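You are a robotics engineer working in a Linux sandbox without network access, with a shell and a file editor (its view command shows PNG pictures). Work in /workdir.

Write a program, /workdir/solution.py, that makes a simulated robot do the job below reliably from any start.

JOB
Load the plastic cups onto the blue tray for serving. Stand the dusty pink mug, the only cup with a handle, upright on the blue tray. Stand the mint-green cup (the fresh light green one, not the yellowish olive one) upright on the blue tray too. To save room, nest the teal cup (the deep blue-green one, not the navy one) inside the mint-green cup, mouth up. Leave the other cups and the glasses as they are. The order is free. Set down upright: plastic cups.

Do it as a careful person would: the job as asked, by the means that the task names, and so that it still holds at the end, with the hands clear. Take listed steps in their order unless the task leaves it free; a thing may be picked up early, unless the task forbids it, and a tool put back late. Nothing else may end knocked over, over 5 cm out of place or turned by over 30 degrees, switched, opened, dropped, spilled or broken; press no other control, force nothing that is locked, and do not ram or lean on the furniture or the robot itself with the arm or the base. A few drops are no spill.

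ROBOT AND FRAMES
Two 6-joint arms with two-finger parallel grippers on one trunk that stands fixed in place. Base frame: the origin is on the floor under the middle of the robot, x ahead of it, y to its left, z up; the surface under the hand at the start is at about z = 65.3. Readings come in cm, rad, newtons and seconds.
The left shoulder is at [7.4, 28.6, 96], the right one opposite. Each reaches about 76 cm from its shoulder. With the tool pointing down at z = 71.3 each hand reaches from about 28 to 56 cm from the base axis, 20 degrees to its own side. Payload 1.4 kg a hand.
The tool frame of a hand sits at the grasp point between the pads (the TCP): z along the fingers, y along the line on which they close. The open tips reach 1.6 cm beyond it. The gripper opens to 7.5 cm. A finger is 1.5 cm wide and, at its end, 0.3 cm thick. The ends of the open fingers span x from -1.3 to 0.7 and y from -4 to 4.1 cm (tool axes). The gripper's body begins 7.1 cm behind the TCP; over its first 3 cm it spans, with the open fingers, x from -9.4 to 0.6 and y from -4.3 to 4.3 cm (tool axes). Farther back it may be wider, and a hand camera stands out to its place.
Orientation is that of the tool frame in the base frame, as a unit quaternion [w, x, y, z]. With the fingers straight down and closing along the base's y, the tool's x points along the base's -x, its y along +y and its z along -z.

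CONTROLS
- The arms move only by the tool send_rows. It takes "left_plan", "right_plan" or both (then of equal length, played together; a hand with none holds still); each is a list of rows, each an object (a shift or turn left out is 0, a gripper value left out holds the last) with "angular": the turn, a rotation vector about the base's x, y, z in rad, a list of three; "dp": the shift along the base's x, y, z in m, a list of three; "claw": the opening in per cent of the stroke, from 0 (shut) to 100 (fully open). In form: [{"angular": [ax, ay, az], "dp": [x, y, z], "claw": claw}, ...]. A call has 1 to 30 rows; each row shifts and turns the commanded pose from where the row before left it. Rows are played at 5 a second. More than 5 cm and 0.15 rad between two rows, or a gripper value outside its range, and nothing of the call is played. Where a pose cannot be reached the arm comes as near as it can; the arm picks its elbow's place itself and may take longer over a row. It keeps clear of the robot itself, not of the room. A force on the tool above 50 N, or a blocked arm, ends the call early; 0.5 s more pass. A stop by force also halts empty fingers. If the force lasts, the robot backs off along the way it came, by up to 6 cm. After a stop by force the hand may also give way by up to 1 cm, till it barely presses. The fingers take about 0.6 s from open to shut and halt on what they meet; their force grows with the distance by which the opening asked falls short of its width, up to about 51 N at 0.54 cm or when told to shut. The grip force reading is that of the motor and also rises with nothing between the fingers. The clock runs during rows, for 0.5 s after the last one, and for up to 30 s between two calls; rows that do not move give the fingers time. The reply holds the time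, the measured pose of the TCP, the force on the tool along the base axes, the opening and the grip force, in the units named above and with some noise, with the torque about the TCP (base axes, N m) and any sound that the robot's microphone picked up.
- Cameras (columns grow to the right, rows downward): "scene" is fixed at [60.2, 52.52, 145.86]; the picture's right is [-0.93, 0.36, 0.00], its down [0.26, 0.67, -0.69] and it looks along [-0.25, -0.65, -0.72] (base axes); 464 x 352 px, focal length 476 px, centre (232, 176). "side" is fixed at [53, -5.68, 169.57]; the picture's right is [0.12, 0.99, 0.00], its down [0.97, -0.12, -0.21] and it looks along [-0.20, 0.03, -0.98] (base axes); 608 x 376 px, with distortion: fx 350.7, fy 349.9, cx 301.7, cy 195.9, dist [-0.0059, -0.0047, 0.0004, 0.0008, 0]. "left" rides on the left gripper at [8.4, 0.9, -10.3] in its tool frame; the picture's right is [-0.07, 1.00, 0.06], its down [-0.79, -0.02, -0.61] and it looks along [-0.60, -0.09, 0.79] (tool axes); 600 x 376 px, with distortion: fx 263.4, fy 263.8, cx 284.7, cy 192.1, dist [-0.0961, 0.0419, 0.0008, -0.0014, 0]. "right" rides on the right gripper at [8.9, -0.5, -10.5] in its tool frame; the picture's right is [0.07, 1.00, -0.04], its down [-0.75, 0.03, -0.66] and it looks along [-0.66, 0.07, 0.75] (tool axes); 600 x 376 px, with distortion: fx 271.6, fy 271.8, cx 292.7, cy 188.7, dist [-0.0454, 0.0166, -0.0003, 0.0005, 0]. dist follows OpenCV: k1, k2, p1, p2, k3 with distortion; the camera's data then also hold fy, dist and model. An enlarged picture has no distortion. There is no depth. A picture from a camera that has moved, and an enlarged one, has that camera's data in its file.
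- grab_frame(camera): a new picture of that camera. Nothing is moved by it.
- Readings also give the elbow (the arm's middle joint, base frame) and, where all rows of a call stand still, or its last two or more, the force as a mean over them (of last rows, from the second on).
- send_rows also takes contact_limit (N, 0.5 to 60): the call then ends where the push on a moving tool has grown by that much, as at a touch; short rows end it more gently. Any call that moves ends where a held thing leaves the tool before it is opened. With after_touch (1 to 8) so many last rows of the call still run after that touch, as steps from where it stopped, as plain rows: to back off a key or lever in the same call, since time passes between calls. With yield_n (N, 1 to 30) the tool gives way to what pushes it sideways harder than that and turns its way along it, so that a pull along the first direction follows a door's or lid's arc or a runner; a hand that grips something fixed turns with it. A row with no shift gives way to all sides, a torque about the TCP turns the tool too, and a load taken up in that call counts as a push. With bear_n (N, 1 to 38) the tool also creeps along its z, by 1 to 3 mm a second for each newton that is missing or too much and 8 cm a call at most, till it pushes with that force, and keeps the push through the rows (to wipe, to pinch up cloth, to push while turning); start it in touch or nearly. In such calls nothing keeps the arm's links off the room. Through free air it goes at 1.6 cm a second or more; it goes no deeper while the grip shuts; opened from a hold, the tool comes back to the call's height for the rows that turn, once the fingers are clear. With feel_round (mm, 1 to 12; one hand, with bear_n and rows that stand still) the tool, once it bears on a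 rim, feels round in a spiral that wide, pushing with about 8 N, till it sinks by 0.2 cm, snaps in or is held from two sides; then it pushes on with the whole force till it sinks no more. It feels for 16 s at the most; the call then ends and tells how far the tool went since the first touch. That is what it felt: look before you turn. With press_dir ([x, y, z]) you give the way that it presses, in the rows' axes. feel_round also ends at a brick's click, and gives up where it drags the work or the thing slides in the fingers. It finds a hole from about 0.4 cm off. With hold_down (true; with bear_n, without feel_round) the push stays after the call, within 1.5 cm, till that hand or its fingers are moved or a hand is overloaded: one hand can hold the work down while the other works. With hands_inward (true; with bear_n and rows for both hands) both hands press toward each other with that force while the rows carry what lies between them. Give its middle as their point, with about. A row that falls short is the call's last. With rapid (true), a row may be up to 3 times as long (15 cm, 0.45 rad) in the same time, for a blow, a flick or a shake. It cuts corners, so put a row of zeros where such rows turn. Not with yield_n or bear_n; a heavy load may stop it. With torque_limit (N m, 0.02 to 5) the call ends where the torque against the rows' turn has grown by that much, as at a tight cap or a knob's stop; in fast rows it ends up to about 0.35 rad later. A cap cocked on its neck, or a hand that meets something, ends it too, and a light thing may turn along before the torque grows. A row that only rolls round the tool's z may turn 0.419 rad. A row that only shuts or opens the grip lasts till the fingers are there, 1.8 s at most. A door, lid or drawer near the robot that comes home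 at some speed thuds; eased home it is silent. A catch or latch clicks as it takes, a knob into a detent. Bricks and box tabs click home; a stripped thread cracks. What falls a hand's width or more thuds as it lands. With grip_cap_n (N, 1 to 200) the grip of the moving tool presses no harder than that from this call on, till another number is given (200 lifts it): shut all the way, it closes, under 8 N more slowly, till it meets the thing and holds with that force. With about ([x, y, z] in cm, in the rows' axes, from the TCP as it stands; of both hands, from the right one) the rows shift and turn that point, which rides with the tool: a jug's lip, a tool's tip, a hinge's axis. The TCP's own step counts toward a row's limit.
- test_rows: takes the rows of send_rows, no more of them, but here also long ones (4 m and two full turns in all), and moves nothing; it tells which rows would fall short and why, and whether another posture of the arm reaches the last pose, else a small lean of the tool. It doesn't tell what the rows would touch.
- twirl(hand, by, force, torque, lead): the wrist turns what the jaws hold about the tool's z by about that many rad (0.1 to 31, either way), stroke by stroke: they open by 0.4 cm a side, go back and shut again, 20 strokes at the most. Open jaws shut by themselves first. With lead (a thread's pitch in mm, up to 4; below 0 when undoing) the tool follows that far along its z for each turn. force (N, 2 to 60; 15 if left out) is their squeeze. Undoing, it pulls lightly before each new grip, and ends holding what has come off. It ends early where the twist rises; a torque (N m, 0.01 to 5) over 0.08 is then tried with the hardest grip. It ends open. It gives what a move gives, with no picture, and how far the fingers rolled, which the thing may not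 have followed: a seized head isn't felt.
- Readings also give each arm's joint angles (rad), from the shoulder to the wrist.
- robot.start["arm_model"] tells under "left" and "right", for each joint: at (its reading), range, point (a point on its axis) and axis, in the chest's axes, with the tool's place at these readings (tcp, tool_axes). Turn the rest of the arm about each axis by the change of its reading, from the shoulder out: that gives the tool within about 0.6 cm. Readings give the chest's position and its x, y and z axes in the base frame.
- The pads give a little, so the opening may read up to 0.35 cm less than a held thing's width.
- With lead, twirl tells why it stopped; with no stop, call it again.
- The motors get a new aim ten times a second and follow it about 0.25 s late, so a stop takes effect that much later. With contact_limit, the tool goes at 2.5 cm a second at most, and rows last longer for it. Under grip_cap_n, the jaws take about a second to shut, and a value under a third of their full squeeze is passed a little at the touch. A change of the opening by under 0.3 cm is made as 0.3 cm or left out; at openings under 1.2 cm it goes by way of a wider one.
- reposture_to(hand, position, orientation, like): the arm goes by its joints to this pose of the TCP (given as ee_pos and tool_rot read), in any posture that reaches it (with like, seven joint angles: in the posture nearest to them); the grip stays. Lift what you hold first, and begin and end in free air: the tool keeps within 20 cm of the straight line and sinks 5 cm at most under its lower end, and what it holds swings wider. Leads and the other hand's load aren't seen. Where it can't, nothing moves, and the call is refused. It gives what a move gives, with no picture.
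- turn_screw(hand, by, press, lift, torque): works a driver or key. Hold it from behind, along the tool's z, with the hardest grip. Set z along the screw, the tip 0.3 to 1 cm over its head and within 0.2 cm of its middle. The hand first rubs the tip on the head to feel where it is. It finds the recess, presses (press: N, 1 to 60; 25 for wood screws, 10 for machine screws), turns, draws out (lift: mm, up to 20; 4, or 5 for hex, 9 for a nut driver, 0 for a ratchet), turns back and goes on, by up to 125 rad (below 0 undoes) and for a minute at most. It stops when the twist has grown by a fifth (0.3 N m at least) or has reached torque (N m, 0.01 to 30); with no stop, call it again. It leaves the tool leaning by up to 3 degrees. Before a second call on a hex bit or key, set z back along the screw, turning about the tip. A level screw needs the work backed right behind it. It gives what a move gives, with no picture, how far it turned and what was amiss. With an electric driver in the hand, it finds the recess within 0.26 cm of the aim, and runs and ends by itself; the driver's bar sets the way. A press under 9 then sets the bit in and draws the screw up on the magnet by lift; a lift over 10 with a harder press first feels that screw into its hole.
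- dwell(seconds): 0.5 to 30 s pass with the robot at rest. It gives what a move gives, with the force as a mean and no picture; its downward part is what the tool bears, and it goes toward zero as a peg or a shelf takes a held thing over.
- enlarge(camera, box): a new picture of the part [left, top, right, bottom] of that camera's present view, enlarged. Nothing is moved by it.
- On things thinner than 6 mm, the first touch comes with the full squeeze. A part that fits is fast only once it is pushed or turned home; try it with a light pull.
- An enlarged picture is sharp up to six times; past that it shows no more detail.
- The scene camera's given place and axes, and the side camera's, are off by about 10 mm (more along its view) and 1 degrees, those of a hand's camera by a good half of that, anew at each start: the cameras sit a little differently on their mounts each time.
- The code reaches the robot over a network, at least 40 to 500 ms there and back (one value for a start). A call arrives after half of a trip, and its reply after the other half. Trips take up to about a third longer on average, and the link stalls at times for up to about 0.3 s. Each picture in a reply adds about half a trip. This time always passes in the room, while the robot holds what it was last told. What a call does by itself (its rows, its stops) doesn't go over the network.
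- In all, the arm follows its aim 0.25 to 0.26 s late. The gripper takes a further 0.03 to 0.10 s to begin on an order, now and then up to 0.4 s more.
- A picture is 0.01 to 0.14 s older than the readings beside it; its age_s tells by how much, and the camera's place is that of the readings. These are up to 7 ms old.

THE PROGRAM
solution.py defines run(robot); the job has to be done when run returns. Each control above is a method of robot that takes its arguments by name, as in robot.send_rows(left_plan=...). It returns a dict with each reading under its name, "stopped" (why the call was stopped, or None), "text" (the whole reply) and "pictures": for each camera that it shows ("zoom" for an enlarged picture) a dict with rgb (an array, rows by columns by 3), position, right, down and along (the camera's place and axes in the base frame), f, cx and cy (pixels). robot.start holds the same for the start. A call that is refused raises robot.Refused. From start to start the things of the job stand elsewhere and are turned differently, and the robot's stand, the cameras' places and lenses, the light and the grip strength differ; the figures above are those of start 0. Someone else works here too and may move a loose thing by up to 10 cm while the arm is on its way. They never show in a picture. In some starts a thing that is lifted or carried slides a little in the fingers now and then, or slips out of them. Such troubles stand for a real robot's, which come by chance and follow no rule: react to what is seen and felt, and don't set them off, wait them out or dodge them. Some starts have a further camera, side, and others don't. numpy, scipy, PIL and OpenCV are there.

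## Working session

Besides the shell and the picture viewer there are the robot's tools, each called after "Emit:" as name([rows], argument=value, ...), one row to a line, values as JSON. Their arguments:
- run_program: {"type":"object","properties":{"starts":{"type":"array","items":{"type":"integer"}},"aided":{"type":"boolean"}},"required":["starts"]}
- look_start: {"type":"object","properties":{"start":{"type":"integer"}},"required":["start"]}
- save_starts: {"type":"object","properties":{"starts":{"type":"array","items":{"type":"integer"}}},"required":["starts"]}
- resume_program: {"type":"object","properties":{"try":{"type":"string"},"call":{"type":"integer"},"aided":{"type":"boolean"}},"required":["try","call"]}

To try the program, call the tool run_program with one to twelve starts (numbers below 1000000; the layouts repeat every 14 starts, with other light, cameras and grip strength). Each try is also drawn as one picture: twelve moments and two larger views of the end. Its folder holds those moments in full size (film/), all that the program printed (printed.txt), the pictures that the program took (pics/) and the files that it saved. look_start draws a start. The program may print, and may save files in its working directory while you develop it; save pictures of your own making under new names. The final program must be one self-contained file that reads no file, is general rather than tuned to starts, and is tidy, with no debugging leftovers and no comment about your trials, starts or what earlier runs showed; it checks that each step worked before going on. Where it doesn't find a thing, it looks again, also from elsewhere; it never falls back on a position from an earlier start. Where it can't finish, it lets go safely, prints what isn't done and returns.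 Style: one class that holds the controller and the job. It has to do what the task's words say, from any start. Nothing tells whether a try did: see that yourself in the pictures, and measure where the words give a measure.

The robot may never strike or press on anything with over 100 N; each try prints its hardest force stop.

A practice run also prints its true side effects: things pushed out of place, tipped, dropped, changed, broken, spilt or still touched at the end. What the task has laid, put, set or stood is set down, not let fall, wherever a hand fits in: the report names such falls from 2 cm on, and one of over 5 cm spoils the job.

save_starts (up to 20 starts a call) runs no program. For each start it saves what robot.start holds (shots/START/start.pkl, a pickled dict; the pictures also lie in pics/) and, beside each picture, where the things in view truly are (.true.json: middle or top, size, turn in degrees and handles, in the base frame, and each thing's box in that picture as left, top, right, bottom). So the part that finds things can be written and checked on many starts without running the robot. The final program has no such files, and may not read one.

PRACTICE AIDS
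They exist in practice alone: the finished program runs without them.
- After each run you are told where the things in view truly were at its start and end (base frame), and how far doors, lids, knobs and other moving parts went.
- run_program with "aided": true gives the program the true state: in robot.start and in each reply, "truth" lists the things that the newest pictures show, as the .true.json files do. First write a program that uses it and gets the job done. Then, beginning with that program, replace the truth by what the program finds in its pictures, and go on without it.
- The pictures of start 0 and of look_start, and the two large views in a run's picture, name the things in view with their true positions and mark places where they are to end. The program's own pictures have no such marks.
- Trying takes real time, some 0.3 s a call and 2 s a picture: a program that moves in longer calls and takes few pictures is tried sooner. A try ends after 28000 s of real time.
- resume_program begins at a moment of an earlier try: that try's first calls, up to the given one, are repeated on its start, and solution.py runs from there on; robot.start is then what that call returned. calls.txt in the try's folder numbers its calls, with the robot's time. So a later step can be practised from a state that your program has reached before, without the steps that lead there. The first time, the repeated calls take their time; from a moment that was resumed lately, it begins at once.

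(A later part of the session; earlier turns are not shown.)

```bash
cd /workdir && cat src/f_plan.py src/k_robot.py src/l_look.py
```

```text
# ---------------------------------------------------------------- planning

def hand_balls():
    """The hand as balls (x, y, z, radius) in tool axes: fingers, camera, its stalk, wrist."""
    balls = [[x, side * (PINCH_OPENING / 2 + thick), z, 0] for z, far, thick in FINGER
             for x in np.linspace(far, 0.6, int((0.6 - far) / 2) + 2) for side in (-1, 1)]
    balls += [[9, 0, -11, 2]] + [[x, 0, -11, 0.7] for x in (0, 2, 4, 6)]
    return np.array(balls + [[-4.4, 0, z, 3.2] for z in (-10, -13, -17, -21, -24)])


def load_balls(cup, grip):
    """The hand with the cup in it; grip is the hand's pose in the cup's axes."""
    wall = np.vstack([ring(12) * (cup.r + (cup.foot - cup.r) * depth) - cup.height * depth * EZ
                      for depth in (0, 0.35, 0.7, 1)])
    points = (np.vstack([wall, cup.handle]) - grip[0]) @ grip[1]
    return np.vstack([hand_balls(), np.c_[points, 0.5 * (np.arange(len(points)) >= len(wall))]])


def lowest(balls, pos, rot):
    """The height of the lowest point of these balls at each pose."""
    return (pos[..., 2:] + rot[..., 2, :] @ balls[:, :3].T - balls[:, 3]).min(-1)


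def posts_of(cups, but=None):
    """Cups and handles as upright posts (x, y, top, radius)."""
    return np.array([np.r_[cup.pos, cup.r] for cup in cups if cup is not but] +
                    [np.r_[cup.pos + cup.rot @ point + 0.5 * EZ, 0.6] for cup in cups for point in cup.handle[:5]])


def clearance(balls, pos, rot, posts):
    """For each pose, the least gap between the balls and the posts or the robot's trunk."""
    points = pos[:, None] + balls[:, :3] @ np.swapaxes(rot, -1, -2)
    beside = np.dstack([size(points[:, :, None, :2] - posts[:, :2]) - posts[:, 3], points[..., 0] - TRUNK_FRONT - 2])
    above = points[..., 2:] - np.r_[posts[:, 2], TRUNK_TOP + 2]
    gaps = np.hypot(np.maximum(beside, 0), np.maximum(above, 0)) + np.minimum(np.maximum(beside, above), 0)
    return (gaps.min(2) - balls[:, 3]).min(1)


def pinch(cup, side, tilt):
    """The hand's pose, from the middle of the rim, with the wall between the pads."""
    rot = attitude(0.0, tilt, -side * TAPER)
    finger = finger_sections(0, 1)
    edge = dashes(np.vstack([finger[::-1, 0], finger[:, 2]]), 0.1)[:, 0] @ rot.T
    z = -min(PINCH_DEPTH, cup.mouth / np.tan(BLADE + abs(tilt - BLADE))) - edge[:, 2].min()
    sunk = edge[edge[:, 2] + z < 0, 0]
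    return np.array([-(sunk.min() + sunk.max()) / 2, side * (cup.r - 0.2 + TAPER * z), z]), rot


def room_for(hand, pos, rot):
    return joint_room(hand.arm, *corrected((pos, rot), -hand.error))


def rate_poses(hand, places, grip, rise, balls, posts):
    """The hand's poses all round cups at these places, rated by reach and by free space."""
    spin = yawed(HEADINGS)
    pos = places[:, None] + spin @ grip[0]
    rot = np.broadcast_to(spin @ grip[1], pos.shape + (3,))
    room = np.minimum(room_for(hand, pos, rot), room_for(hand, pos + rise * EZ, rot))
    worth, within = np.full(room.shape, -np.inf), room > 0.03
    gap, room = clearance(balls, pos[within], rot[within], posts), room[within]
    rating = np.minimum(gap, 3) + 3 * np.minimum(gap - 1.5, 0) + 4 * np.minimum(room, 0.5) + 12 * np.minimum(room - 0.3, 0)
    worth[within] = np.where(gap > -0.3, rating, -np.inf)
    return worth, pos, rot


def drawn_in(hand, pos, rot):
    """Positions drawn toward the shoulder as far as the arm needs to reach them."""
    inward, pulls = (hand.arm.origin - pos) * [1, 1, 0], np.arange(0, 14, 0.2)[:, None]
    tried = pos + pulls[..., None] * inward / size(inward)[:, None]
    best = np.argmax(np.minimum(room_for(hand, tried, rot), 0.02) - 0.001 * pulls, axis=0)
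    return tried[best, np.arange(len(pos))]


def straight(start, end, step=0.5):
    twist = turn_between(start[1], end[1])
    count = int(max(size(end[0] - start[0]) / step, size(twist) / 0.07)) + 1
    share = np.arange(1, count + 1)[:, None] / count
    return start[0] + share * (end[0] - start[0]), turn(share * twist) @ start[1]


def best_route(hand, start, end, balls, posts):
    """The lowest way up, across and down that keeps clear: its cost and its poses."""
    routes = []
    for height in max(start[0][2], end[0][2]) + np.arange(0, 16, 1.5):
        corners = [start, *[(np.r_[pos[:2], height], rot) for pos, rot in (start, end)], end]
        pos, rot = map(np.concatenate, zip(*(straight(a, b, 1.3) for a, b in zip(corners, corners[1:]))))
        pos = drawn_in(hand, pos, rot)
        away = np.minimum(size((pos - start[0])[:, :2]), size((pos - end[0])[:, :2]))
        lack = np.maximum(np.minimum(0.3 + away, 3) - clearance(balls, pos, rot, posts), 0)
        cost = lack.sum() + 5 * (room_for(hand, pos, rot) < -0.02).sum() + 0.05 * (height - start[0][2])
        routes.append((cost, (pos, rot)))
    return min(routes, key=lambda route: route[0])


class Interrupted(Exception):
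    """A step did not go as planned; the scene has to be looked at afresh."""


class CupLoader:
    """The controller of both arms and the job that they do."""

    def __init__(self, robot):
        self.robot, self.state = robot, robot.start
        self.hands = [self.make_hand("right", -1), self.make_hand("left", 1)]
        self.fixed = [Record(name=name, error=np.zeros(6), grey=None)
                      for name in ("scene", "side") if name in robot.start["pictures"]]
        self.cups, self.tray, self.table, self.level = [], None, None, 79.0

    def make_hand(self, name, side):
        hand = Record(name=name, side=side, error=np.zeros(6), seat=None, load=None,
                      arm=make_arm(self.state["arm_model"][name], self.state["chest position"]))
        hand.aim = self.read_pose(hand)
        return hand

    # ------------------------------------------------------------ moving

    def read_pose(self, hand):
        quaternion = np.roll(self.state[hand.name + "_tool_rot"], -1)
        return np.array(self.state[hand.name + "_ee_pos"], float), Rotation.from_quat(quaternion).as_matrix()

    def real_pose(self, hand):
        return corrected(self.read_pose(hand), hand.error)

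    def camera_place(self, hand):
        return joined(self.real_pose(hand), hand.seat)[0]

    def opening(self, hand):
        return self.state[hand.name + "_gripper_width"]

    def send(self, hand, rows, **options):
        self.state = self.robot.send_rows(**{hand.name + "_plan": rows}, **options)
        if self.state["stopped"] or "out of reach" in self.state["text"]:
            hand.aim = self.read_pose(hand)
            raise Interrupted(self.state["stopped"] or "the arm fell short")

    def follow(self, hand, path, pace):
        """Play a path of joint angles, each joint led by as much as its friction holds it back."""
        joints, aims = joints_for(hand.arm, *self.read_pose(hand)), [joints_for(hand.arm, *hand.aim)]
        lead = aims[0] - joints
        for step in np.diff([joints, *path], axis=0):
            joints = joints + step
            lead += (np.sign(step) * FRICTION_LEAD - lead) * np.minimum(1, abs(step) / 0.003)
            aims.append(joints + lead)
        poses = [pose_of(hand.arm, aim) for aim in eased(hand.arm, np.array(aims), pace)]
        for first in range(0, len(poses), MOST_ROWS):
            part = poses[first:first + MOST_ROWS]
            self.send(hand, rows_through([hand.aim, *part]))
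            hand.aim = part[-1]

    def travel(self, hand, pos, rot, pace):
        """Move the real hand through a series of poses, by up to pace cm a row."""
        self.follow(hand, joints_for(hand.arm, *corrected((drawn_in(hand, pos, rot), rot), -hand.error)), pace)

    def glide(self, hand, pos, rot, pace):
        """Move the real hand in a straight line; gives by how much it missed."""
        self.travel(hand, *straight(self.real_pose(hand), (pos, rot)), pace)
        return self.real_pose(hand)[0] - drawn_in(hand, pos[None], rot)[0]

    def reach(self, hand, pos, rot, pace, within):
        """Glide to a pose through free air, and learn from the miss how far the soft joints lie off."""
        for _ in range(4):
            miss = self.glide(hand, pos, rot, pace)
            if size(miss) > 2:
                raise Interrupted("the hand did not get to its place")
            hand.aim = hand.aim[0] + 0.5 * miss, hand.aim[1]
            if size(miss * [1, 1, 0.6]) < within:
                return

    def rise(self, hand, height):
        pos, rot = self.real_pose(hand)
        if pos[2] < height:
            self.glide(hand, np.r_[pos[:2], height], rot, 1.5)

    def swing(self, hand, pos, rot):
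        """Move the empty hand through free air by its joints."""
        first, last = (joints_for(hand.arm, *pose) for pose in (self.read_pose(hand), corrected((pos, rot), -hand.error)))
        self.follow(hand, np.linspace(first, last, 40)[1:], 3)

    def claw(self, hand, opening, force=CUP_GRIP):
        self.send(hand, [{"claw": 100 * opening / FULL_OPENING}, {}], grip_cap_n=force)

    def park(self, hand):
        pos = np.array([19, 45 * hand.side, 104])
        if size(self.real_pose(hand)[0] - pos) > 4:
            self.rise(hand, min(99, self.level + 13) if self.cups else 99)
            self.swing(hand, pos, attitude(50 * DEG * hand.side, 20 * DEG))

    # ------------------------------------------------------------ looking

    def enlarged(self, camera, left=0.0, top=0.0, span=1.0):
        rows, columns = np.shape(self.robot.start["pictures"][camera]["rgb"])[:2]
        box = np.round(np.array([left, top, left + span, top + span]) * [columns, rows, columns, rows])
        return self.robot.enlarge(camera=camera, box=box.astype(int).tolist())["pictures"]["zoom"]

    def fixed_picture(self, camera):
        """A fixed camera's picture at twice its size, pieced together from four enlargements."""
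        whole = dict(self.robot.start["pictures"][camera])
        rows, columns = np.shape(whole["rgb"])[:2]
        whole.update({key: 2 * whole[key] for key in ("f", "cx", "cy")},
                     rgb=np.zeros((2 * rows, 2 * columns, 3), np.uint8))
        for left, top in ((0, 0), (0, 0.48), (0.48, 0), (0.48, 0.48)):
            part = self.enlarged(camera, left, top, 0.52)
            scale = whole["f"] / part["f"]
            shift = [whole[key] - 0.5 - scale * (part[key] - 0.5) for key in ("cx", "cy")]
            cv2.warpAffine(np.asarray(part["rgb"], np.uint8), np.c_[scale * np.eye(2), shift],
                           (2 * columns, 2 * rows), whole["rgb"], borderMode=cv2.BORDER_TRANSPARENT)
        return whole

    def fixed_view(self, camera, picture):
        view = make_view(picture)
        view.bearer, view.seat = (view.pos, view.rot), (np.zeros(3), np.eye(3))
        view.source, view.spread, view.grey = camera, FIXED_SPREAD, camera.grey
        place_view(view, camera.error)
        return view

    def hand_view(self, hand):
        view = make_view(self.enlarged(hand.name))
        view.bearer, view.seat, view.source, view.spread = self.read_pose(hand), hand.seat, hand, HAND_SPREAD
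        place_view(view, hand.error)
        hide_hand(view, *self.real_pose(hand), self.opening(hand))
        return view

    def find_seat(self, hand, pos, rot):
        """Find where the camera sits on the hand, from the fingertips before two backgrounds."""
        self.claw(hand, FULL_OPENING)
        before = make_view(self.enlarged(hand.name))
        self.swing(hand, pos, rot)
        view = make_view(self.enlarged(hand.name))
        view.pos, view.rot = relative(self.read_pose(hand), (view.pos, view.rot))
        view.field = (view.field + before.field) / 2
        motion, fit = settle(view, finger_outline(self.opening(hand)), 0, np.repeat([0.6 * DEG, 0.6], 3))
        if fit < GOOD_FIT:
            raise Interrupted("the fingertips do not show clearly")
        hand.seat = undone((view.pos, view.rot), motion, 0)

    def sweep(self, hand, shift):
        """Views of the table from this hand."""
        poses = [(np.array([x, y * hand.side, 100]) + shift,
                  attitude(-hand.side * heading * DEG, tilt * DEG, hand.side * lean * DEG))
                 for x, y, heading, tilt, lean in SURVEY_POSES]
        if hand.seat is None:
            self.find_seat(hand, *poses[0])
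        self.claw(hand, 0)
        views = []
        for pose in poses:
            self.swing(hand, *pose)
            views.append(self.hand_view(hand))
        self.park(hand)
        return views

    def survey(self, shift):
        """Map the table afresh with all cameras."""
        views = [self.fixed_view(camera, self.fixed_picture(camera.name)) for camera in self.fixed]
        for hand in self.hands:
            views += self.sweep(hand, shift)
        views, rims, self.level, radius = map_rims(views, self.level)
        for source in self.fixed + self.hands:
            own = [view for view in views if view.source is source]
            if own:
                source.error, source.grey = np.mean([view.error for view in own], axis=0), own[0].grey
        self.cups, self.table = name_cups(rims, self.level, radius)
        mint, teal, mug = map(self.cup, ("mint", "teal", "mug"))
        if teal and not mint and teal.pos[2] > self.level + 0.6 * NEST_RISE * teal.height:
            self.cups.append(make_cup("mint", np.r_[teal.pos[:2], self.level + TRAY_FLOOR], radius))
        if mug:
            mug.handle = find_handle(views, self.cups, mug)
        self.tray = find_tray(views, self.cups, self.table + TRAY_WALL)

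    def cup(self, kind):
        return next((cup for cup in self.cups if cup.kind == kind), None)

    def others(self, cup):
        return [other for other in self.cups if other is not cup]

    def see_load(self, hand, view):
        """Check that the cup is still held and see how it hangs in the fingers."""
        cup, pose = hand.load.cup, self.real_pose(hand)
        if self.opening(hand) < HELD_WIDTH:
            raise Interrupted(f"the {NAMES[cup.kind]} is not in the fingers")
        cup.pos, cup.rot = joined(pose, relative(hand.load.grip, (np.zeros(3), np.eye(3))))
        for scale in (1, 0.4):
            motion, fit = settle(view, visible_outlines(view, [cup])[0], pose[0], scale * np.repeat([6 * DEG, 0.5], 3))
            if fit > GOOD_FIT:
                cup.pos, cup.rot = moved(cup.pos, motion, pose[0])[0], turn(motion[:3]) @ cup.rot
        hand.load.grip = relative((cup.pos, cup.rot), pose)
        fill_hull(view.blind, view, hull_of(cup), 9)

    def look(self, hand, target=None):
        """Correct the hand's pose by the standing cups, then check and correct the target's place."""
        view, pose = self.hand_view(hand), self.real_pose(hand)
        if hand.load:
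            self.see_load(hand, view)
        standing = self.others(hand.load and hand.load.cup)
        outline = np.vstack(visible_outlines(view, standing))
        motion, fit = settle(view, outline[::len(outline) // 400 + 1], pose[0], DRIFT_SPREAD)
        if fit > GOOD_FIT and len(outline) >= 30:
            hand.error = error_between(view.bearer, undone(pose, motion, pose[0]))
            place_view(view, hand.error)
        if target:
            outline = visible_outlines(view, [target] + [cup for cup in standing if cup is not target])[0]
            if len(outline) < 30:
                return False
            motion, fit = settle(view, outline, target.pos, np.array([0, 0, 0, 0.5, 0.5, 0.3]))
            if fit < GOOD_FIT or size(motion) > 1.2:
                raise Interrupted(f"the {NAMES[target.kind]} is not where it was")
            target.pos = target.pos + motion[3:] * [1, 1, 0]
            hand.error = hand.error - motion * [0, 0, 0, 0, 0, 1]
        return True

    def check_tray(self):
        views = [self.fixed_view(camera, self.enlarged(camera.name)) for camera in self.fixed if camera.grey is not None]
        if views:
            patch = blue_patch(views, self.cups, self.tray.pos[2])
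            if len(patch) > 2000 and np.mean(depth_in(self.tray, patch) < -1.5) > 0.04:
                raise Interrupted("the tray is not where it was")
```

```bash
cd /workdir && cat src/m_job.py shim.py; cat mk.sh; cat fits.py; cat stub.py
```

```text
    # ------------------------------------------------------------ the job

    def goal_of(self, cup):
        """Where the cup's rim may end, how good each place is, and the free height needed above it."""
        if cup.kind == "teal":
            mint = self.cup("mint")
            return Record(places=mint.pos[None] + NEST_RISE * cup.height * EZ, worth=np.zeros((1, 1)),
                          rise=(1 - NEST_RISE) * cup.height + 3, beneath=mint)
        places = level_grid(self.table + TRAY_FLOOR + cup.height, 2.5).reshape(-1, 3)
        margin, mug = depth_in(self.tray, places) - cup.foot - 3.5, self.cup("mug")
        worth = 0.4 * np.minimum(margin, 2)
        if mug and mug is not cup:
            worth += 0.2 * np.minimum(size(places - mug.pos), 30)
        return Record(places=places[margin > 0], worth=worth[margin > 0, None], rise=TRAY_WALL + 3, beneath=None)

    def rate_goal(self, hand, cup, grip, goal):
        headroom = cup.height + 3 if cup.kind == "mint" else goal.rise
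        worth, pos, rot = rate_poses(hand, goal.places, grip, headroom, load_balls(cup, grip),
                                     posts_of(self.others(cup), goal.beneath))
        return worth + goal.worth, pos, rot

    def plan_grasp(self, cup, goal):
        """The hand and pose that suit both the cup's place and its goal best."""
        options = []
        for hand, side, tilt in product(self.hands, (-1, 1), range(0, 76, 5)):
            grip = pinch(cup, side, tilt * DEG)
            if lowest(hand_balls(), *grip) < TRAY_WALL - cup.height:
                continue
            (worth,), (pos,), (rot,) = rate_poses(hand, cup.pos[None], grip, NEAR, hand_balls(), posts_of(self.cups, cup))
            worth = worth - (room_for(hand, pos + cup.height * EZ, rot) < 0) - abs(tilt - 12) / 10 - max(tilt - 50, 0) / 10
            best = np.argsort(-worth)[:8]
            if worth[best[0]] > -np.inf:
                grip = relative((cup.pos, cup.rot), (pos[best[0]], rot[best[0]]))
                onward = self.rate_goal(hand, cup, grip, goal)[0].max()
                options += [(worth[k] + onward, hand, pos[k], rot[k]) for k in best]
        for worth, hand, pos, rot in sorted(options, key=lambda option: -option[0])[:60]:
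            if worth > -np.inf and self.allowed(hand, pos, rot):
                return hand, pos, rot
        return None

    def allowed(self, hand, pos, rot):
        """Whether the robot lets the hand swing over this pose and come down to it."""
        descent = [corrected((place, rot), -hand.error) for place in
                   [*drawn_in(hand, pos + np.outer([HOVER, NEAR], EZ), rot), pos - [0.5, 0, 0.5]]]
        swing = np.linspace(joints_for(hand.arm, *hand.aim), joints_for(hand.arm, *descent[0]), 12)
        rows = rows_through([hand.aim] + [pose_of(hand.arm, joints) for joints in swing[1:-1]] + descent)
        rows[0]["claw"] = 100 * PINCH_OPENING / FULL_OPENING
        return "fall short" not in self.robot.test_rows(**{hand.name + "_plan": rows})["text"]

    def pick(self, hand, cup, pos, rot):
        """Come down in stages, looking at each, and pinch the wall."""
        offset = pos - cup.pos
        self.claw(hand, PINCH_OPENING)
        self.swing(hand, drawn_in(hand, pos[None] + HOVER * EZ, rot)[0], rot)
        seen = self.look(hand, cup)
        for height in (NEAR + 3, NEAR):
            self.reach(hand, cup.pos + offset + height * EZ, rot, 1.3, 0.5)
            seen |= self.look(hand, cup)
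        if not seen:
            raise Interrupted(f"the {NAMES[cup.kind]} does not show from the hand")
        self.reach(hand, cup.pos + offset + (NEAR - 0.8) * EZ, rot, 0.6, 0.2)
        self.reach(hand, cup.pos + offset, rot, 0.6, 0.2)
        if self.camera_place(hand)[2] > cup.pos[2] + 1:
            self.look(hand, cup)
            if size(cup.pos + offset - self.real_pose(hand)[0]) > 0.4:
                self.reach(hand, cup.pos + offset, rot, 0.4, 0.2)
        self.claw(hand, 0, MUG_GRIP if cup.kind == "mug" else CUP_GRIP)
        pose = self.real_pose(hand)
        hand.load = Record(cup=cup, origin=cup.pos, taken_at=pose, grip=relative((cup.pos, cup.rot), pose))
        if self.opening(hand) > HELD_WIDTH:
            self.glide(hand, pose[0] + 2 * EZ, rot, 0.5)
        self.look(hand)

    def route_to(self, hand, pos, rot):
        cup = hand.load.cup
        return best_route(hand, self.real_pose(hand), (pos, rot), load_balls(cup, hand.load.grip), posts_of(self.others(cup)))

    def carry(self, hand, goal):
        """Take the held cup to above the best of its goal's places; gives that place."""
        cup = hand.load.cup
        worth, pos, rot = self.rate_goal(hand, cup, hand.load.grip, goal)
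        worth = worth - 0.4 * abs(joints_for(hand.arm, pos, rot) - joints_for(hand.arm, *self.real_pose(hand)))[..., 5]
        routes = []
        for k in zip(*np.unravel_index(np.argsort(-worth, axis=None)[:6], worth.shape)):
            if worth[k] > -np.inf:
                cost, path = self.route_to(hand, pos[k] + goal.rise * EZ, rot[k])
                routes.append((cost - worth[k], path, goal.places[k[0]]))
        if not routes:
            raise Interrupted(f"there is no way to set the {NAMES[cup.kind]} down as it is held")
        _, path, place = min(routes, key=lambda route: route[0])
        self.travel(hand, *path, CARRY_PACE)
        return place

    def holding_pose(self, hand, place):
        """The hand's pose that brings the held cup's foot under place, as upright as the arm allows."""
        cup, (grip_pos, grip_rot), rot = hand.load.cup, hand.load.grip, self.real_pose(hand)[1]
        lean = np.cross(rot @ grip_rot[2], EZ)
        for share in (1, 0.7, 0.4, 0):
            upright = turn(share * lean) @ rot
            pos = place - cup.height * EZ + upright @ grip_rot.T @ (grip_pos + cup.height * EZ)
            if room_for(hand, pos, upright) > 0:
                break
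        return pos, upright

    def lower(self, hand, place):
        """Lower the held cup slowly; gives how far the hand stayed above its aim."""
        return self.glide(hand, *self.holding_pose(hand, place), 0.4)[2]

    def see_mouth(self, hand, beneath):
        """Where the mouth under the held cup is; beside a dark cup a light one looks larger, and so nearer."""
        self.look(hand, beneath)
        return beneath.pos + GLARE * (beneath.pos - self.camera_place(hand))

    def enter(self, hand, beneath):
        """Line the held cup's foot up with the mouth beneath it and lead it in; gives where that mouth is."""
        height = hand.load.cup.height
        for _ in range(3):
            self.look(hand)
            self.reach(hand, *self.holding_pose(hand, beneath.pos + (height + 2.5) * EZ), 0.8, 0.5)
            for gap in (1.5, 1.0, 0.7):
                place = self.see_mouth(hand, beneath) + (height + gap) * EZ
                self.reach(hand, *self.holding_pose(hand, place), 0.5, 0.15)
            if self.lower(hand, self.see_mouth(hand, beneath) + (height - 1) * EZ) < 0.6:
                return self.see_mouth(hand, beneath)
            self.rise(hand, self.real_pose(hand)[0][2] + 2)
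        raise Interrupted("the teal cup does not go into the mint cup")

    def set_down(self, hand, place, beneath):
        cup = hand.load.cup
        if beneath:
            place = np.r_[self.enter(hand, beneath)[:2], place[2]]
        else:
            self.look(hand)
            self.reach(hand, *self.holding_pose(hand, place + 2.2 * EZ), 0.8, 0.4)
            self.check_tray()
            self.look(hand)
        if self.lower(hand, place - 0.5 * EZ) > 1.6:
            raise Interrupted(f"the {NAMES[cup.kind]} met something on the way down")
        self.let_go(hand, place)
        self.look(hand, cup)

    def let_go(self, hand, place):
        cup, hand.load = hand.load.cup, None
        cup.pos, cup.rot = place, turn(np.cross(cup.rot[:, 2], EZ)) @ cup.rot
        self.claw(hand, 2.2)
        self.rise(hand, self.real_pose(hand)[0][2] + NEAR)

    def clear_hands(self):
        """Put whatever is held back where it stood, and take both hands out of the way."""
        for hand in sorted(self.hands, key=lambda hand: hand.load is None):
            if hand.load and self.opening(hand) > HELD_WIDTH:
                pos, rot = hand.load.taken_at
                self.travel(hand, *self.route_to(hand, pos + NEAR * EZ, rot)[1], CARRY_PACE)
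                self.look(hand)
                self.lower(hand, hand.load.origin - 0.5 * EZ)
            if hand.load:
                self.let_go(hand, hand.load.origin)
            self.park(hand)

    def undone_steps(self):
        mint, teal, mug = map(self.cup, ("mint", "teal", "mug"))
        on_tray = [cup.kind for cup in (mint, mug)
                   if cup and self.tray and depth_in(self.tray, cup.pos) > cup.foot + 2]
        nested = mint and teal and size(teal.pos - mint.pos - NEST_RISE * teal.height * EZ) < 1.2
        return [kind for kind in STEPS if not (nested if kind == "teal" else kind in on_tray)]

    def do_step(self, kind):
        """Take one cup to its goal; tells whether there was a way to."""
        cup = self.cup(kind)
        if not cup or not self.tray or kind == "teal" and "mint" in self.undone_steps():
            return False
        goal = self.goal_of(cup)
        plan = self.plan_grasp(cup, goal)
        if plan:
            hand, pos, rot = plan
            self.pick(hand, cup, pos, rot)
            self.set_down(hand, self.carry(hand, goal), goal.beneath)
            self.park(hand)
        return bool(plan)

    def run(self):
        idle = 0
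        for attempt in range(ROUNDS):
            try:
                self.clear_hands()
                self.survey(ring(5)[attempt % 5] * min(attempt, 3))
                if not self.undone_steps() or idle == 3:
                    break
                idle = 0 if sum(map(self.do_step, self.undone_steps())) else idle + 1
            except (Interrupted, self.robot.Refused) as reason:
                print("Looking again:", reason)
        with suppress(Interrupted, self.robot.Refused):
            self.clear_hands()
        undone = "; ".join(STEPS[kind] for kind in self.undone_steps())
        print(f"Not done: {undone}." if undone else "The mug and the nested cups stand on the blue tray.")


def run(robot):
    CupLoader(robot).run()

NOSIDE=True

def run(robot):
    import sys,pickle,time,traceback,inspect
    G=globals();real=sys.stdout;sys.stdout=open('out.txt','w',1);np.set_printoptions(precision=1,suppress=True,linewidth=220)
    S=Record(truth=robot.start.get('truth'),ims=[],log=[],im=None,view=None,notes=[],surveys=[]);T0=S.truth;t0=time.time()
    class Proxy:
        start=dict(robot.start,pictures={k:v for k,v in robot.start['pictures'].items() if k!='side' or not NOSIDE});Refused=robot.Refused
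        def __getattr__(s,n):
            def f(**k):
                r=getattr(robot,n)(**k)
                if n=='enlarge': S.truth=r.get('truth');S.pic=r['pictures']['zoom']
                if r.get('stopped'): print('  STOP',r['stopped'])
                if n=='test_rows' and 'fall short' in r['text']: print('  test',r['text'][:120])
                if n=='send_rows':
                    for l in r['text'].split('\n'):
                        if any(w in l for w in('sound','heard','thud','short')): print('  TEXT',l[:150])
                return r
            return f
    c=CupLoader(Proxy());_settle=settle
    def st(view,outline,pivot,spread):
        x,q=_settle(view,outline,pivot,spread);who=inspect.stack()[1].function
        print('    fit',who,len(outline),'%.2f'%q,x[:3]/DEG,np.round(x[3:],2).tolist())
        if view is not S.view: S.view=view;S.im=np.clip(255*(view.rgb/255)**.75,0,255).astype(np.uint8);S.ims.append(S.im);cv2.putText(S.im,'%d t%.0f'%(len(S.ims)-1,c.state['time']),(4,22),0,.8,(255,255,0),2)
        if len(outline) and not(who=='see_load' and spread[3]>.3):
            for u in np.clip(project(view,moved(outline[:,0],x,pivot)),-9,9999): cv2.circle(S.im,tuple(int(a) for a in np.round(u)),1,(255,255,0) if q>GOOD_FIT else (255,0,0),-1)
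        return x,q
    G['settle']=st
    _map=map_rims
    def mp(views,level):
        S.surveys.append(([dict(rgb=v.rgb.astype(np.uint8),**{k:getattr(v,k) for k in('pos','rot','f','centre')}) for v in views],level));return _map(views,level)
    G['map_rims']=mp
    def tr():
        if not S.truth: return ''
        return ' | '.join('%s %s t%s'%(t['name'][:4],t['centre'],t['tilt']) for t,u in zip(S.truth[:4],T0) if t['centre']!=u['centre'])
    def wrap(n,after):
        f=getattr(c,n)
        def g(*a,**k):
            r=None
            try: r=f(*a,**k);return r
            except Interrupted as e:
                if not hasattr(e,'n'): e.n=1;S.notes.append('t%.0f %s: %s'%(c.state['time'],n,str(e)[:60]))
                raise
            finally:
                try: after(r,*a)
                except Exception as e: print('shim',n,repr(e))
        setattr(c,n,g)
    def a_look(r,h,*a): print('  LOOK %d t%.0f'%(len(S.ims)-1,c.state['time']),h.name[0],c.real_pose(h)[0],'w',c.opening(h),'err',h.error[:3]/DEG,h.error[3:],('tilt %.0f depth %.1f'%(np.arccos(min(1,h.load.cup.rot[2,2]))/DEG,h.load.grip[0][2]) if h.load else ''),tr())
    def a_survey(r,*a): print('SURVEY t%.0f'%c.state['time'],'table',c.table,[(k.kind,k.pos) for k in c.cups if k.kind in STEPS],len(c.cups),c.tray and (c.tray.pos,c.tray.half),c.undone_steps())
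    def a_plan(r,cup,goal):
        if r: h,p,R=r;s='%s %s hd%.0f t%.0f gap%.1f room%.2f'%(cup.kind,h.name[0],np.arctan2(-R[0,1],R[1,1])/DEG,np.arcsin(-R[2,0])/DEG,clearance(hand_balls(),p[None],R[None],posts_of(c.cups,cup))[0],room_for(h,p,R))
        else: s=cup.kind+' NO PLAN'
        print('PLAN',s);S.notes.append(s)
    def a_glide(r,h,p,R,*a): print('    glide',p,'miss',np.round(c.real_pose(h)[0]-p,2).tolist(),'F',c.state[h.name+'_wrist_force'])
    _look=c.look
    def lk(h,target=None):
        pre=pickle.dumps((h,c.cups,target,{k:v for k,v in c.state.items() if k.startswith(('left_','right_','time'))}))
        try: return _look(h,target)
        finally:
            S.log.append((pre,S.pic,S.truth and S.truth[:4],T0 and T0[:4]))
            if h.load and target and S.truth:
                k=h.load.cup;t=np.subtract(S.truth[3]['centre'],S.truth[2]['centre']);print('  NEST true',t,'est-true',np.round(k.pos-k.rot[:,2]*k.height/2-target.pos+EZ*k.height/2-t,2).tolist(),'hd %.0f'%(np.arctan2(-c.real_pose(h)[1][0,1],c.real_pose(h)[1][1,1])/DEG),'side',np.sign((k.pos-c.real_pose(h)[0])@c.real_pose(h)[1][:,1]))
    c.look=lk
    wrap('look',a_look);wrap('survey',a_survey);wrap('plan_grasp',a_plan);wrap('glide',a_glide)
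    wrap('carry',lambda r,h,g:print('  carry to',r));wrap('claw',lambda r,h,o,*a:print('    claw',o,c.opening(h),c.real_pose(h)[0]))
    for n in('pick','set_down','check_tray','clear_hands'): wrap(n,lambda *a:0)
    try: c.run()
    except Exception: traceback.print_exc(file=sys.stdout);S.notes.append(traceback.format_exc()[-400:])
    for i,im in enumerate(S.ims): cv2.imwrite('fit%02d.jpg'%i,im[...,::-1])
    pickle.dump(S.log,open('looks.pkl','wb'));pickle.dump(S.surveys,open('surveys.pkl','wb'))
    sys.stdout.flush();sys.stdout=real;print(S.notes,'undone',c.undone_steps(),'real %.0fs'%(time.time()-t0))
cd /workdir; cat src/*.py shim.py > solution.py; python -m pyflakes solution.py 2>/dev/null; python -c "import ast;ast.parse(open('solution.py').read())"
from common import *
import sys,os
d=os.path.dirname(sorted(glob.glob('runs/*_start%s/fit00.jpg'%sys.argv[1]))[-1]);F=sorted(glob.glob(d+'/fit*.jpg'));idx=[i for i in eval(sys.argv[2]) if i<len(F)]
montage([rd(F[i]) for i in idx],min(len(idx),3),'v/a.png',w=450,gamma=1,labels=['']*99)
from dev import *
import sys,copy,time,os
FRICTION_LEAD[:]=0
class Fake:
    class Refused(Exception): pass
    def __init__(s,d): s.start=d;s.st=dict(d);s.rows=0;s.trace=[]
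    def send_rows(s,**k):
        for h in('left','right'):
            rows=k.get(h+'_plan',[])
            if len(rows)>30: raise ValueError
            for r in rows:
                assert size(r.get('dp',[0]))<=.05 and size(r.get('angular',[0]))<=.15,r
                p,R=spose(s.st,h);s.rows+=1
                s.st[h+'_ee_pos']=p+100*np.array(r.get('dp',0));s.st[h+'_tool_rot']=np.roll(Rotation.from_matrix(turn(r.get('angular',[0,0,0]))@R).as_quat(),1)
                if 'claw' in r: s.st[h+'_gripper_width']=max(.45,r['claw']*.075)
                s.hook(h)
        s.st.update(stopped=None,text='');return dict(s.st)
    def test_rows(s,**k): return dict(text='')
def truth_of(s):
    T=load(s)[1]
    for f in glob.glob('runs/012_*/log.pkl')+glob.glob('runs/00[34]_*/log.pkl'):
        if int(f.split('start')[1].split('/')[0])%14==s%14:
            l=pickle.load(open(f,'rb'))['truth']
            if l[0]['centre']==T[0]['centre']: T+=[t for t in l if not any(u['name']==t['name'] and size(np.subtract(u['centre'],t['centre']))<1 for u in T)]
    return T
def scene(s):
    f=f'/tmp/T{s}.pkl'
    if not os.path.exists(f): pickle.dump(truth_of(s),open(f,'wb'))
    T=pickle.load(open(f,'rb'));cups=tcups(T,True);m=cups[0];a=T[0]['yaw']*DEG
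    m.handle=m.r*(np.array([np.cos(a),np.sin(a),0])*HANDLE[:,:1]-EZ*HANDLE[:,1:])
    t=T[1];tray=Record(pos=np.r_[t['centre'][:2],t['foot_top_z'][1]],axes=yawed(t['yaw']*DEG)[:,:2],half=np.array(t['size'][:2])/2)
    return cups,tray,T[2]['foot_top_z'][0]
class Stub(CupLoader):
    def survey(c,shift): pass
    def look(c,h,t=None):
        if h.load: h.load.cup.pos,h.load.cup.rot=joined(c.real_pose(h),relative(h.load.grip,(np.zeros(3),np.eye(3))))
        return True
    def check_tray(c): pass
    def plan_grasp(c,cup,goal):
        r=CupLoader.plan_grasp(c,cup,goal);c.target=cup
        if r: h,p,R=r;c.notes.append('%s %s hd%.0f t%.0f g%.1f r%.2f'%(cup.kind,h.name[0],np.arctan2(-R[0,1],R[1,1])/DEG,np.arcsin(-R[2,0])/DEG,clearance(hand_balls(),p[None],R[None],posts_of(c.cups,cup))[0],room_for(h,p,R)))
        else: c.notes.append(cup.kind+' NOPLAN')
        return r
def trial(s,edit=None):
    f=Fake(load(s)[0]);c=Stub(f);c.cups,c.tray,c.table=scene(s);c.level=c.cup('mint').pos[2];c.notes=[];c.target=None;c.gap=9;c.top=0
    if edit: edit(c)
    for h in c.hands: h.seat=(np.array([9,0,-10.5]),np.eye(3))
    def hook(n):
        h=[h for h in c.hands if h.name==n][0];p,R=c.real_pose(h)
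        o=[k for k in c.cups if k is not c.target and not(c.target and c.target.kind=='teal' and k.kind=='mint')]
        g=clearance(load_balls(h.load.cup,h.load.grip) if h.load else hand_balls(),p[None],R[None],posts_of(o))[0]
        if g<c.gap:
            import inspect;c.gap=g;c.where=(c.target and c.target.kind,[f.function for f in inspect.stack()[4:9]],p.round(0).tolist())
        if h.load: c.top=max(c.top,p[2]-c.level)
    f.hook=hook;c.run();return c
if __name__=='__main__':
    for s in eval(sys.argv[1]):
        t=time.time();c=trial(s);print(s,c.notes,'gap %.1f top %.0f'%(c.gap,c.top),'apart %.1f'%size((c.cup('mug').pos-c.cup('mint').pos)[:2]),c.where if c.gap<1 else '','%.0fs'%(time.time()-t))
```

```bash
cd /workdir && grep -v "^    glide\|^    claw" runs/025_start175/out.txt | cut -c1-230 | head -90
```

```text
    fit find_seat 130 0.79 [ 0.2 -0.4 -0.2] [-0.33, 0.07, -0.56]
    fit find_seat 130 0.88 [-0.2 -0.1  0.2] [0.1, -0.24, -0.27]
SURVEY t98 table 66.59328079437236 [('mug', array([22.8, -1.7, 76.2])), ('teal', array([ 51.2, -15.2,  75.6])), ('mint', array([37.1, -5.5, 75.6]))] 11 (array([55.5,  7.3, 68.6]), array([12.7, 17.5])) ['mint', 'teal', 'mug']
PLAN mint l hd-78 t10 gap3.1 room0.97
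    fit look 345 0.75 [-0.3  0.2 -0.5] [0.44, -0.31, 0.07]
    fit look 186 0.76 [ 0. -0.  0.] [-0.01, 0.07, 0.26]
  LOOK 2 t116 l [33.7 -5.3 87.6] w 3.01 err [ 1.5 -0.4 -0.6] [-0.2  0.2 -0.6]  
    fit look 302 0.75 [-0.7  0.3  0.3] [0.15, 0.12, -0.34]
    fit look 186 0.75 [-0. -0. -0.] [-0.08, 0.08, 0.34]
  LOOK 3 t120 l [33.7 -5.6 82. ] w 3.01 err [ 2.1 -0.7 -0.9] [-0.3  0.  -0.6]  
    fit look 271 0.75 [-0.1  0.1  0. ] [0.05, -0.01, -0.29]
    fit look 164 0.79 [-0. -0. -0.] [-0.05, 0.09, 0.41]
  LOOK 4 t124 l [34.  -5.4 79. ] w 3.01 err [ 2.2 -0.8 -0.9] [-0.3  0.  -0.7]  
    fit look 314 0.73 [-0.4  0.3  0.2] [-0.02, -0.09, -0.36]
    fit look 127 0.81 [ 0.  0. -0.] [-0.05, 0.11, 0.32]
  LOOK 5 t129 l [34.  -5.2 75.1] w 3.01 err [ 2.6 -1.1 -1.1] [-0.3  0.1 -0.7]  
    fit see_load 132 0.68 [-0.9 -1.1  5.6] [0.2, -0.19, -0.18]
    fit see_load 137 0.67 [-0.3  0.6  0. ] [0.03, -0.03, 0.01]
    fit look 286 0.73 [ 0.3 -0.6 -0.1] [0.04, 0.01, -0.35]
  LOOK 6 t136 l [33.8 -5.1 76.9] w 0.49 err [ 2.3 -0.6 -1.1] [-0.4  0.1 -0.4] tilt 1 depth -0.5 tray [56.1, 9.4, 67.7] t0 | mint [37.4, -4.6, 72.8] t1
  carry to [50.  11.5 76.1]
    fit see_load 136 0.78 [ 0.4 -0.4  1.4] [0.01, -0.07, -0.01]
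    fit see_load 137 0.77 [-0.2  0.1  0.1] [-0.01, -0.0, 0.02]
    fit look 212 0.79 [ 0.8 -0.8  0. ] [-0.34, 0.53, -0.28]
  LOOK 7 t146 l [47.4  9.5 80.7] w 0.49 err [ 1.4  0.2 -1.1] [-0.  -0.4 -0.1] tilt 0 depth -0.5 tray [56.1, 9.4, 67.7] t0 | mint [50.1, 11.4, 76.7] t1
    fit see_load 135 0.77 [ 0.7 -0.6  2.2] [-0.08, -0.09, 0.03]
    fit see_load 135 0.78 [0.1 0.1 0.5] [0.02, -0.03, -0.0]
    fit look 260 0.76 [-0.6 -0.1  0.4] [-0.21, 0.11, -0.17]
  LOOK 8 t150 l [47.3  9.9 77.9] w 0.49 err [ 2.1  0.3 -1.5] [ 0.2 -0.5  0.1] tilt 1 depth -0.5 tray [56.1, 9.4, 67.7] t0 | mint [49.8, 12.1, 73.7] t2
    fit look 267 0.77 [ 0.8  0.1 -0.3] [0.19, -0.08, 0.52]
    fit look 171 0.82 [0. 0. 0.] [-0.01, 0.03, 0.08]
  LOOK 9 t159 l [47.3 10.1 78.9] w 2.2 err [ 1.2  0.1 -1.2] [ 0.  -0.4 -0.5]  tray [56.1, 9.4, 67.7] t0 | mint [50.1, 12.1, 71.6] t0
PLAN teal r hd-48 t35 gap3.2 room0.60
    fit look 398 0.73 [ 0.8 -1.3  0.4] [0.39, 0.53, 0.2]
    fit look 70 0.90 [ 0. -0. -0.] [-0.01, 0.17, 0.19]
  LOOK 10 t183 r [ 53.1 -13.7  87.6] w 3.01 err [-3.   0.8  0.7] [-0.7 -0.4 -0.1]  tray [56.1, 9.4, 67.7] t0 | mint [50.1, 12.1, 71.6] t0
    fit look 265 0.80 [ 0.1 -0.1  0.3] [0.05, 0.19, -0.11]
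    fit look 137 0.87 [-0. -0. -0.] [-0.11, 0.1, 0.18]
  LOOK 11 t188 r [ 53.3 -13.3  82.1] w 3.01 err [-3.1  0.9  0.4] [-0.8 -0.6 -0.1]  tray [56.1, 9.4, 67.7] t0 | mint [50.1, 12.1, 71.6] t0
    fit look 277 0.72 [ 0.2  0.3 -0. ] [0.05, 0.03, -0.12]
    fit look 144 0.84 [ 0.  0. -0.] [-0.01, -0.04, 0.06]
  LOOK 12 t191 r [ 53.1 -12.9  79.1] w 3.01 err [-3.2  0.7  0.5] [-0.8 -0.6 -0.1]  tray [56.1, 9.4, 67.7] t0 | mint [50.1, 12.1, 71.6] t0
    fit look 224 0.61 [-0.6  0.3 -0.3] [0.15, -0.07, -0.14]
    fit look 123 0.72 [-0. -0. -0.] [-0.17, 0.12, 0.08]
  LOOK 13 t197 r [ 53.1 -12.8  75.1] w 3.01 err [-2.7  0.4  0.8] [-1.  -0.6  0. ]  tray [56.1, 9.4, 67.7] t0 | mint [50.1, 12.1, 71.6] t0
    fit see_load 142 0.62 [-0.2  0.6 -0.3] [0.1, 0.1, -0.07]
    fit see_load 141 0.62 [-0.1 -0.1  2. ] [-0.01, -0.03, -0.03]
    fit look 290 0.65 [ 0.4 -0.2  0.9] [-0.08, -0.17, -0.06]
  LOOK 14 t204 r [ 53.  -12.6  76.5] w 0.53 err [-3.   0.6 -0.1] [-0.9 -0.4  0.1] tilt 1 depth -0.6 tray [56.1, 9.4, 67.7] t0 | mint [50.1, 12.1, 71.6] t0 | plas [51.8, -14.3, 72.6] t0
  carry to [50.  11.5 78.9]
    fit see_load 141 0.85 [ 1.6  0.9 -0.1] [0.19, 0.17, 0.01]
    fit see_load 142 0.85 [ 0.  -0.2  0.3] [-0.02, -0.03, -0.01]
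    fit look 161 0.42 [-0.6  3.6  0.3] [-1.03, -0.04, 0.61]
  LOOK 15 t222 r [47.2 12.4 87.2] w 0.53 err [-3.   0.6 -0.1] [-0.9 -0.4  0.1] tilt 2 depth -0.6 tray [56.1, 9.4, 67.7] t0 | mint [50.1, 12.1, 71.6] t0 | plas [51.3, 12.0, 83.3] t3
    fit see_load 142 0.86 [ 0.1 -0.2  0.3] [-0.03, -0.04, 0.02]
    fit see_load 142 0.86 [0.2 0.1 0. ] [0.0, -0.02, 0.01]
    fit look 174 0.44 [-0.5  3.6  0. ] [-1.02, -0.03, 0.59]
    fit look 54 0.57 [-0.  0.  0.] [-1.68, -0.15, 0.29]
  NEST true [ 1.1 -0.3 11.2] est-true [-1.26, 0.07, -0.0] hd 64 side -1.0
  LOOK 16 t224 r [47.1 12.3 86.7] w 0.53 err [-3.   0.6 -0.1] [-0.9 -0.4  0.1] tilt 1 depth -0.6 tray [56.1, 9.4, 67.7] t0 | mint [50.1, 12.1, 71.6] t0 | plas [51.2, 11.8, 82.8] t2
Looking again: the mint cup is not where it was
    fit see_load 142 0.72 [0.  0.7 1.7] [-0.01, 0.03, -0.04]
    fit see_load 142 0.73 [-0.1  0.2  0.5] [0.0, -0.03, -0.03]
    fit look 359 0.68 [-0.1 -0.2 -0.4] [0.02, -0.17, -0.11]
  LOOK 17 t241 r [ 52.9 -12.5  79.1] w 0.53 err [-2.9  0.8  0.3] [-0.9 -0.2  0.2] tilt 0 depth -0.5 tray [56.1, 9.4, 67.7] t0 | mint [50.1, 12.1, 71.6] t0 | plas [51.8, -14.2, 75.1] t2
SURVEY t331 table 66.7130084307017 [('mug', array([22.8, -1.8, 76.3])), ('teal', array([ 50.9, -15.2,  75.9])), ('mint', array([50.2, 11.1, 75.9]))] 13 (array([55.6,  7.7, 68.7]), array([12.6, 17.5])) ['teal', 'mug']
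PLAN teal r hd-48 t35 gap3.4 room0.63
    fit look 392 0.74 [ 0.3 -0.8  0.4] [0.59, 0.73, -0.07]
    fit look 64 0.89 [-0. -0. -0.] [0.09, -0.14, -0.17]
  LOOK 18 t346 r [ 52.6 -13.7  88.9] w 3.01 err [-2.9  0.3  0.3] [-0.9 -0.6  0.6]  tray [56.1, 9.4, 67.7] t0 | mint [50.1, 12.1, 71.6] t0 | plas [51.7, -14.2, 71.3] t0
    fit look 265 0.80 [-0.7 -0.  -0.2] [0.0, 0.38, 0.15]
    fit look 139 0.87 [-0.  0.  0.] [-0.18, 0.2, 0.15]
  LOOK 19 t350 r [ 53.1 -13.5  82.3] w 3.01 err [-2.2  0.3  0.5] [-0.9 -1.   0.3]  tray [56.1, 9.4, 67.7] t0 | mint [50.1, 12.1, 71.6] t0 | plas [51.7, -14.2, 71.3] t0
    fit look 279 0.70 [ 0.2 -0.2 -0. ] [0.09, -0.18, -0.07]
    fit look 144 0.86 [-0.  0. -0.] [-0.09, 0.12, 0.03]
  LOOK 20 t353 r [ 52.7 -13.   79.1] w 3.01 err [-2.4  0.5  0.5] [-1.  -0.8  0.3]  tray [56.1, 9.4, 67.7] t0 | mint [50.1, 12.1, 71.6] t0 | plas [51.7, -14.2, 71.3] t0
    fit look 229 0.64 [0.5 0.9 0. ] [0.04, -0.07, -0.06]
    fit look 122 0.73 [-0.  0.  0.] [0.11, -0.13, -0.05]
  LOOK 21 t359 r [ 52.8 -12.9  75.3] w 3.01 err [-2.9 -0.4  0.4] [-1.1 -0.8  0.4]  tray [56.1, 9.4, 67.7] t0 | mint [50.1, 12.1, 71.6] t0 | plas [51.7, -14.2, 71.3] t0
    fit see_load 140 0.66 [-1.  -0.5 -0.2] [0.01, 0.06, 0.01]
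    fit see_load 140 0.66 [ 0.1  0.1 -0.2] [0.01, -0.01, -0.0]
    fit look 295 0.61 [ 0.1 -0.1  0.4] [-0.04, -0.31, 0.18]
  LOOK 22 t365 r [ 52.9 -12.5  76.7] w 0.53 err [-3.  -0.2  0. ] [-1.  -0.5  0.2] tilt 0 depth -0.8 tray [56.1, 9.4, 67.7] t0 | mint [50.1, 12.1, 71.6] t0 | plas [51.7, -13.9, 72.9] t0
  carry to [50.2 11.1 78.7]
    fit see_load 140 0.85 [ 1.5 -0.   0.4] [0.05, -0.04, -0.03]
    fit see_load 140 0.85 [-0.5 -0.1  0.9] [-0.01, -0.01, -0.03]
    fit look 331 0.37 [-0.   2.8  0.7] [-1.37, 0.45, 0.3]
  LOOK 23 t383 r [47.5 11.8 86.9] w 0.53 err [-3.  -0.2  0. ] [-1.  -0.5  0.2] tilt 1 depth -0.8 tray [56.1, 9.4, 67.7] t0 | mint [50.1, 12.1, 71.6] t0 | plas [51.7, 11.4, 83.0] t2
    fit see_load 140 0.85 [ 0.1 -0.3  0.1] [-0.07, -0.06, -0.0]
    fit see_load 140 0.85 [0.  0.  0.5] [-0.03, -0.04, 0.01]
```

```bash
cd /workdir && grep "^SURVEY\|^PLAN\|^Looking" runs/025_start163/out.txt | cut -c1-330
```

```text
SURVEY t104 table 67.88934198300811 [('teal', array([26.3, -1.1, 77.5])), ('mint', array([45.5,  1.2, 77.3])), ('mug', array([64.3, -0.5, 78.1]))] 12 (array([61. , 16.4, 69.9]), array([11.7, 16.6])) ['mint', 'teal', 'mug']
PLAN mint l hd6 t10 gap3.8 room0.87
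PLAN teal l hd-144 t10 gap3.5 room0.52
PLAN mug l hd-6 t40 gap2.9 room0.51
Looking again: the mug is not where it was
SURVEY t389 table 68.26911895668941 [('mug', array([65.9, -7.3, 78.7])), ('teal', array([52.3, 21.8, 80.1])), ('mint', array([52.3, 21.8, 78.4]))] 13 (array([61.2, 16.1, 70.3]), array([12.1, 16.5])) ['teal', 'mug']
PLAN teal r hd36 t74 gap1.0 room0.74
PLAN mug l hd-66 t59 gap2.1 room0.31
SURVEY t645 table 68.72472506399542 [('mug', array([67.9, 14.2, 78.3])), ('teal', array([52.3, 22.1, 80.3])), ('mint', array([52.3, 22.1, 78.8]))] 13 (array([61.3, 15.8, 70.7]), array([12. , 16.7])) ['teal']
PLAN teal l hd-60 t69 gap0.5 room0.61
Looking again: the mint cup is not where it was
SURVEY t828 table 69.28604426643557 [('mug', array([68.3, 13.8, 78.5])), ('teal', array([52.5, 22. , 79.7]))] 11 (array([61.7, 14.4, 71.3]), array([11.3, 16.6])) ['mint', 'teal']
SURVEY t905 table 69.28059283222032 [('mug', array([67.7, 13.8, 78.2])), ('teal', array([52.1, 21.9, 79.6]))] 11 (array([61.4, 14.2, 71.3]), array([11.1, 16.6])) ['mint', 'teal']
SURVEY t981 table 68.8790127178301 [('mug', array([67.6, 13.9, 78.3])), ('teal', array([51.6, 21.9, 80.1]))] 11 (array([61.1, 14.7, 70.9]), array([11.5, 16.4])) ['mint', 'teal']
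SURVEY t1056 table 68.48793395118182 [('mug', array([67.7, 13.8, 78. ])), ('teal', array([51.7, 21.9, 79.8]))] 12 (array([61.1, 14.8, 70.5]), array([11.4, 16.6])) ['mint', 'teal']
```

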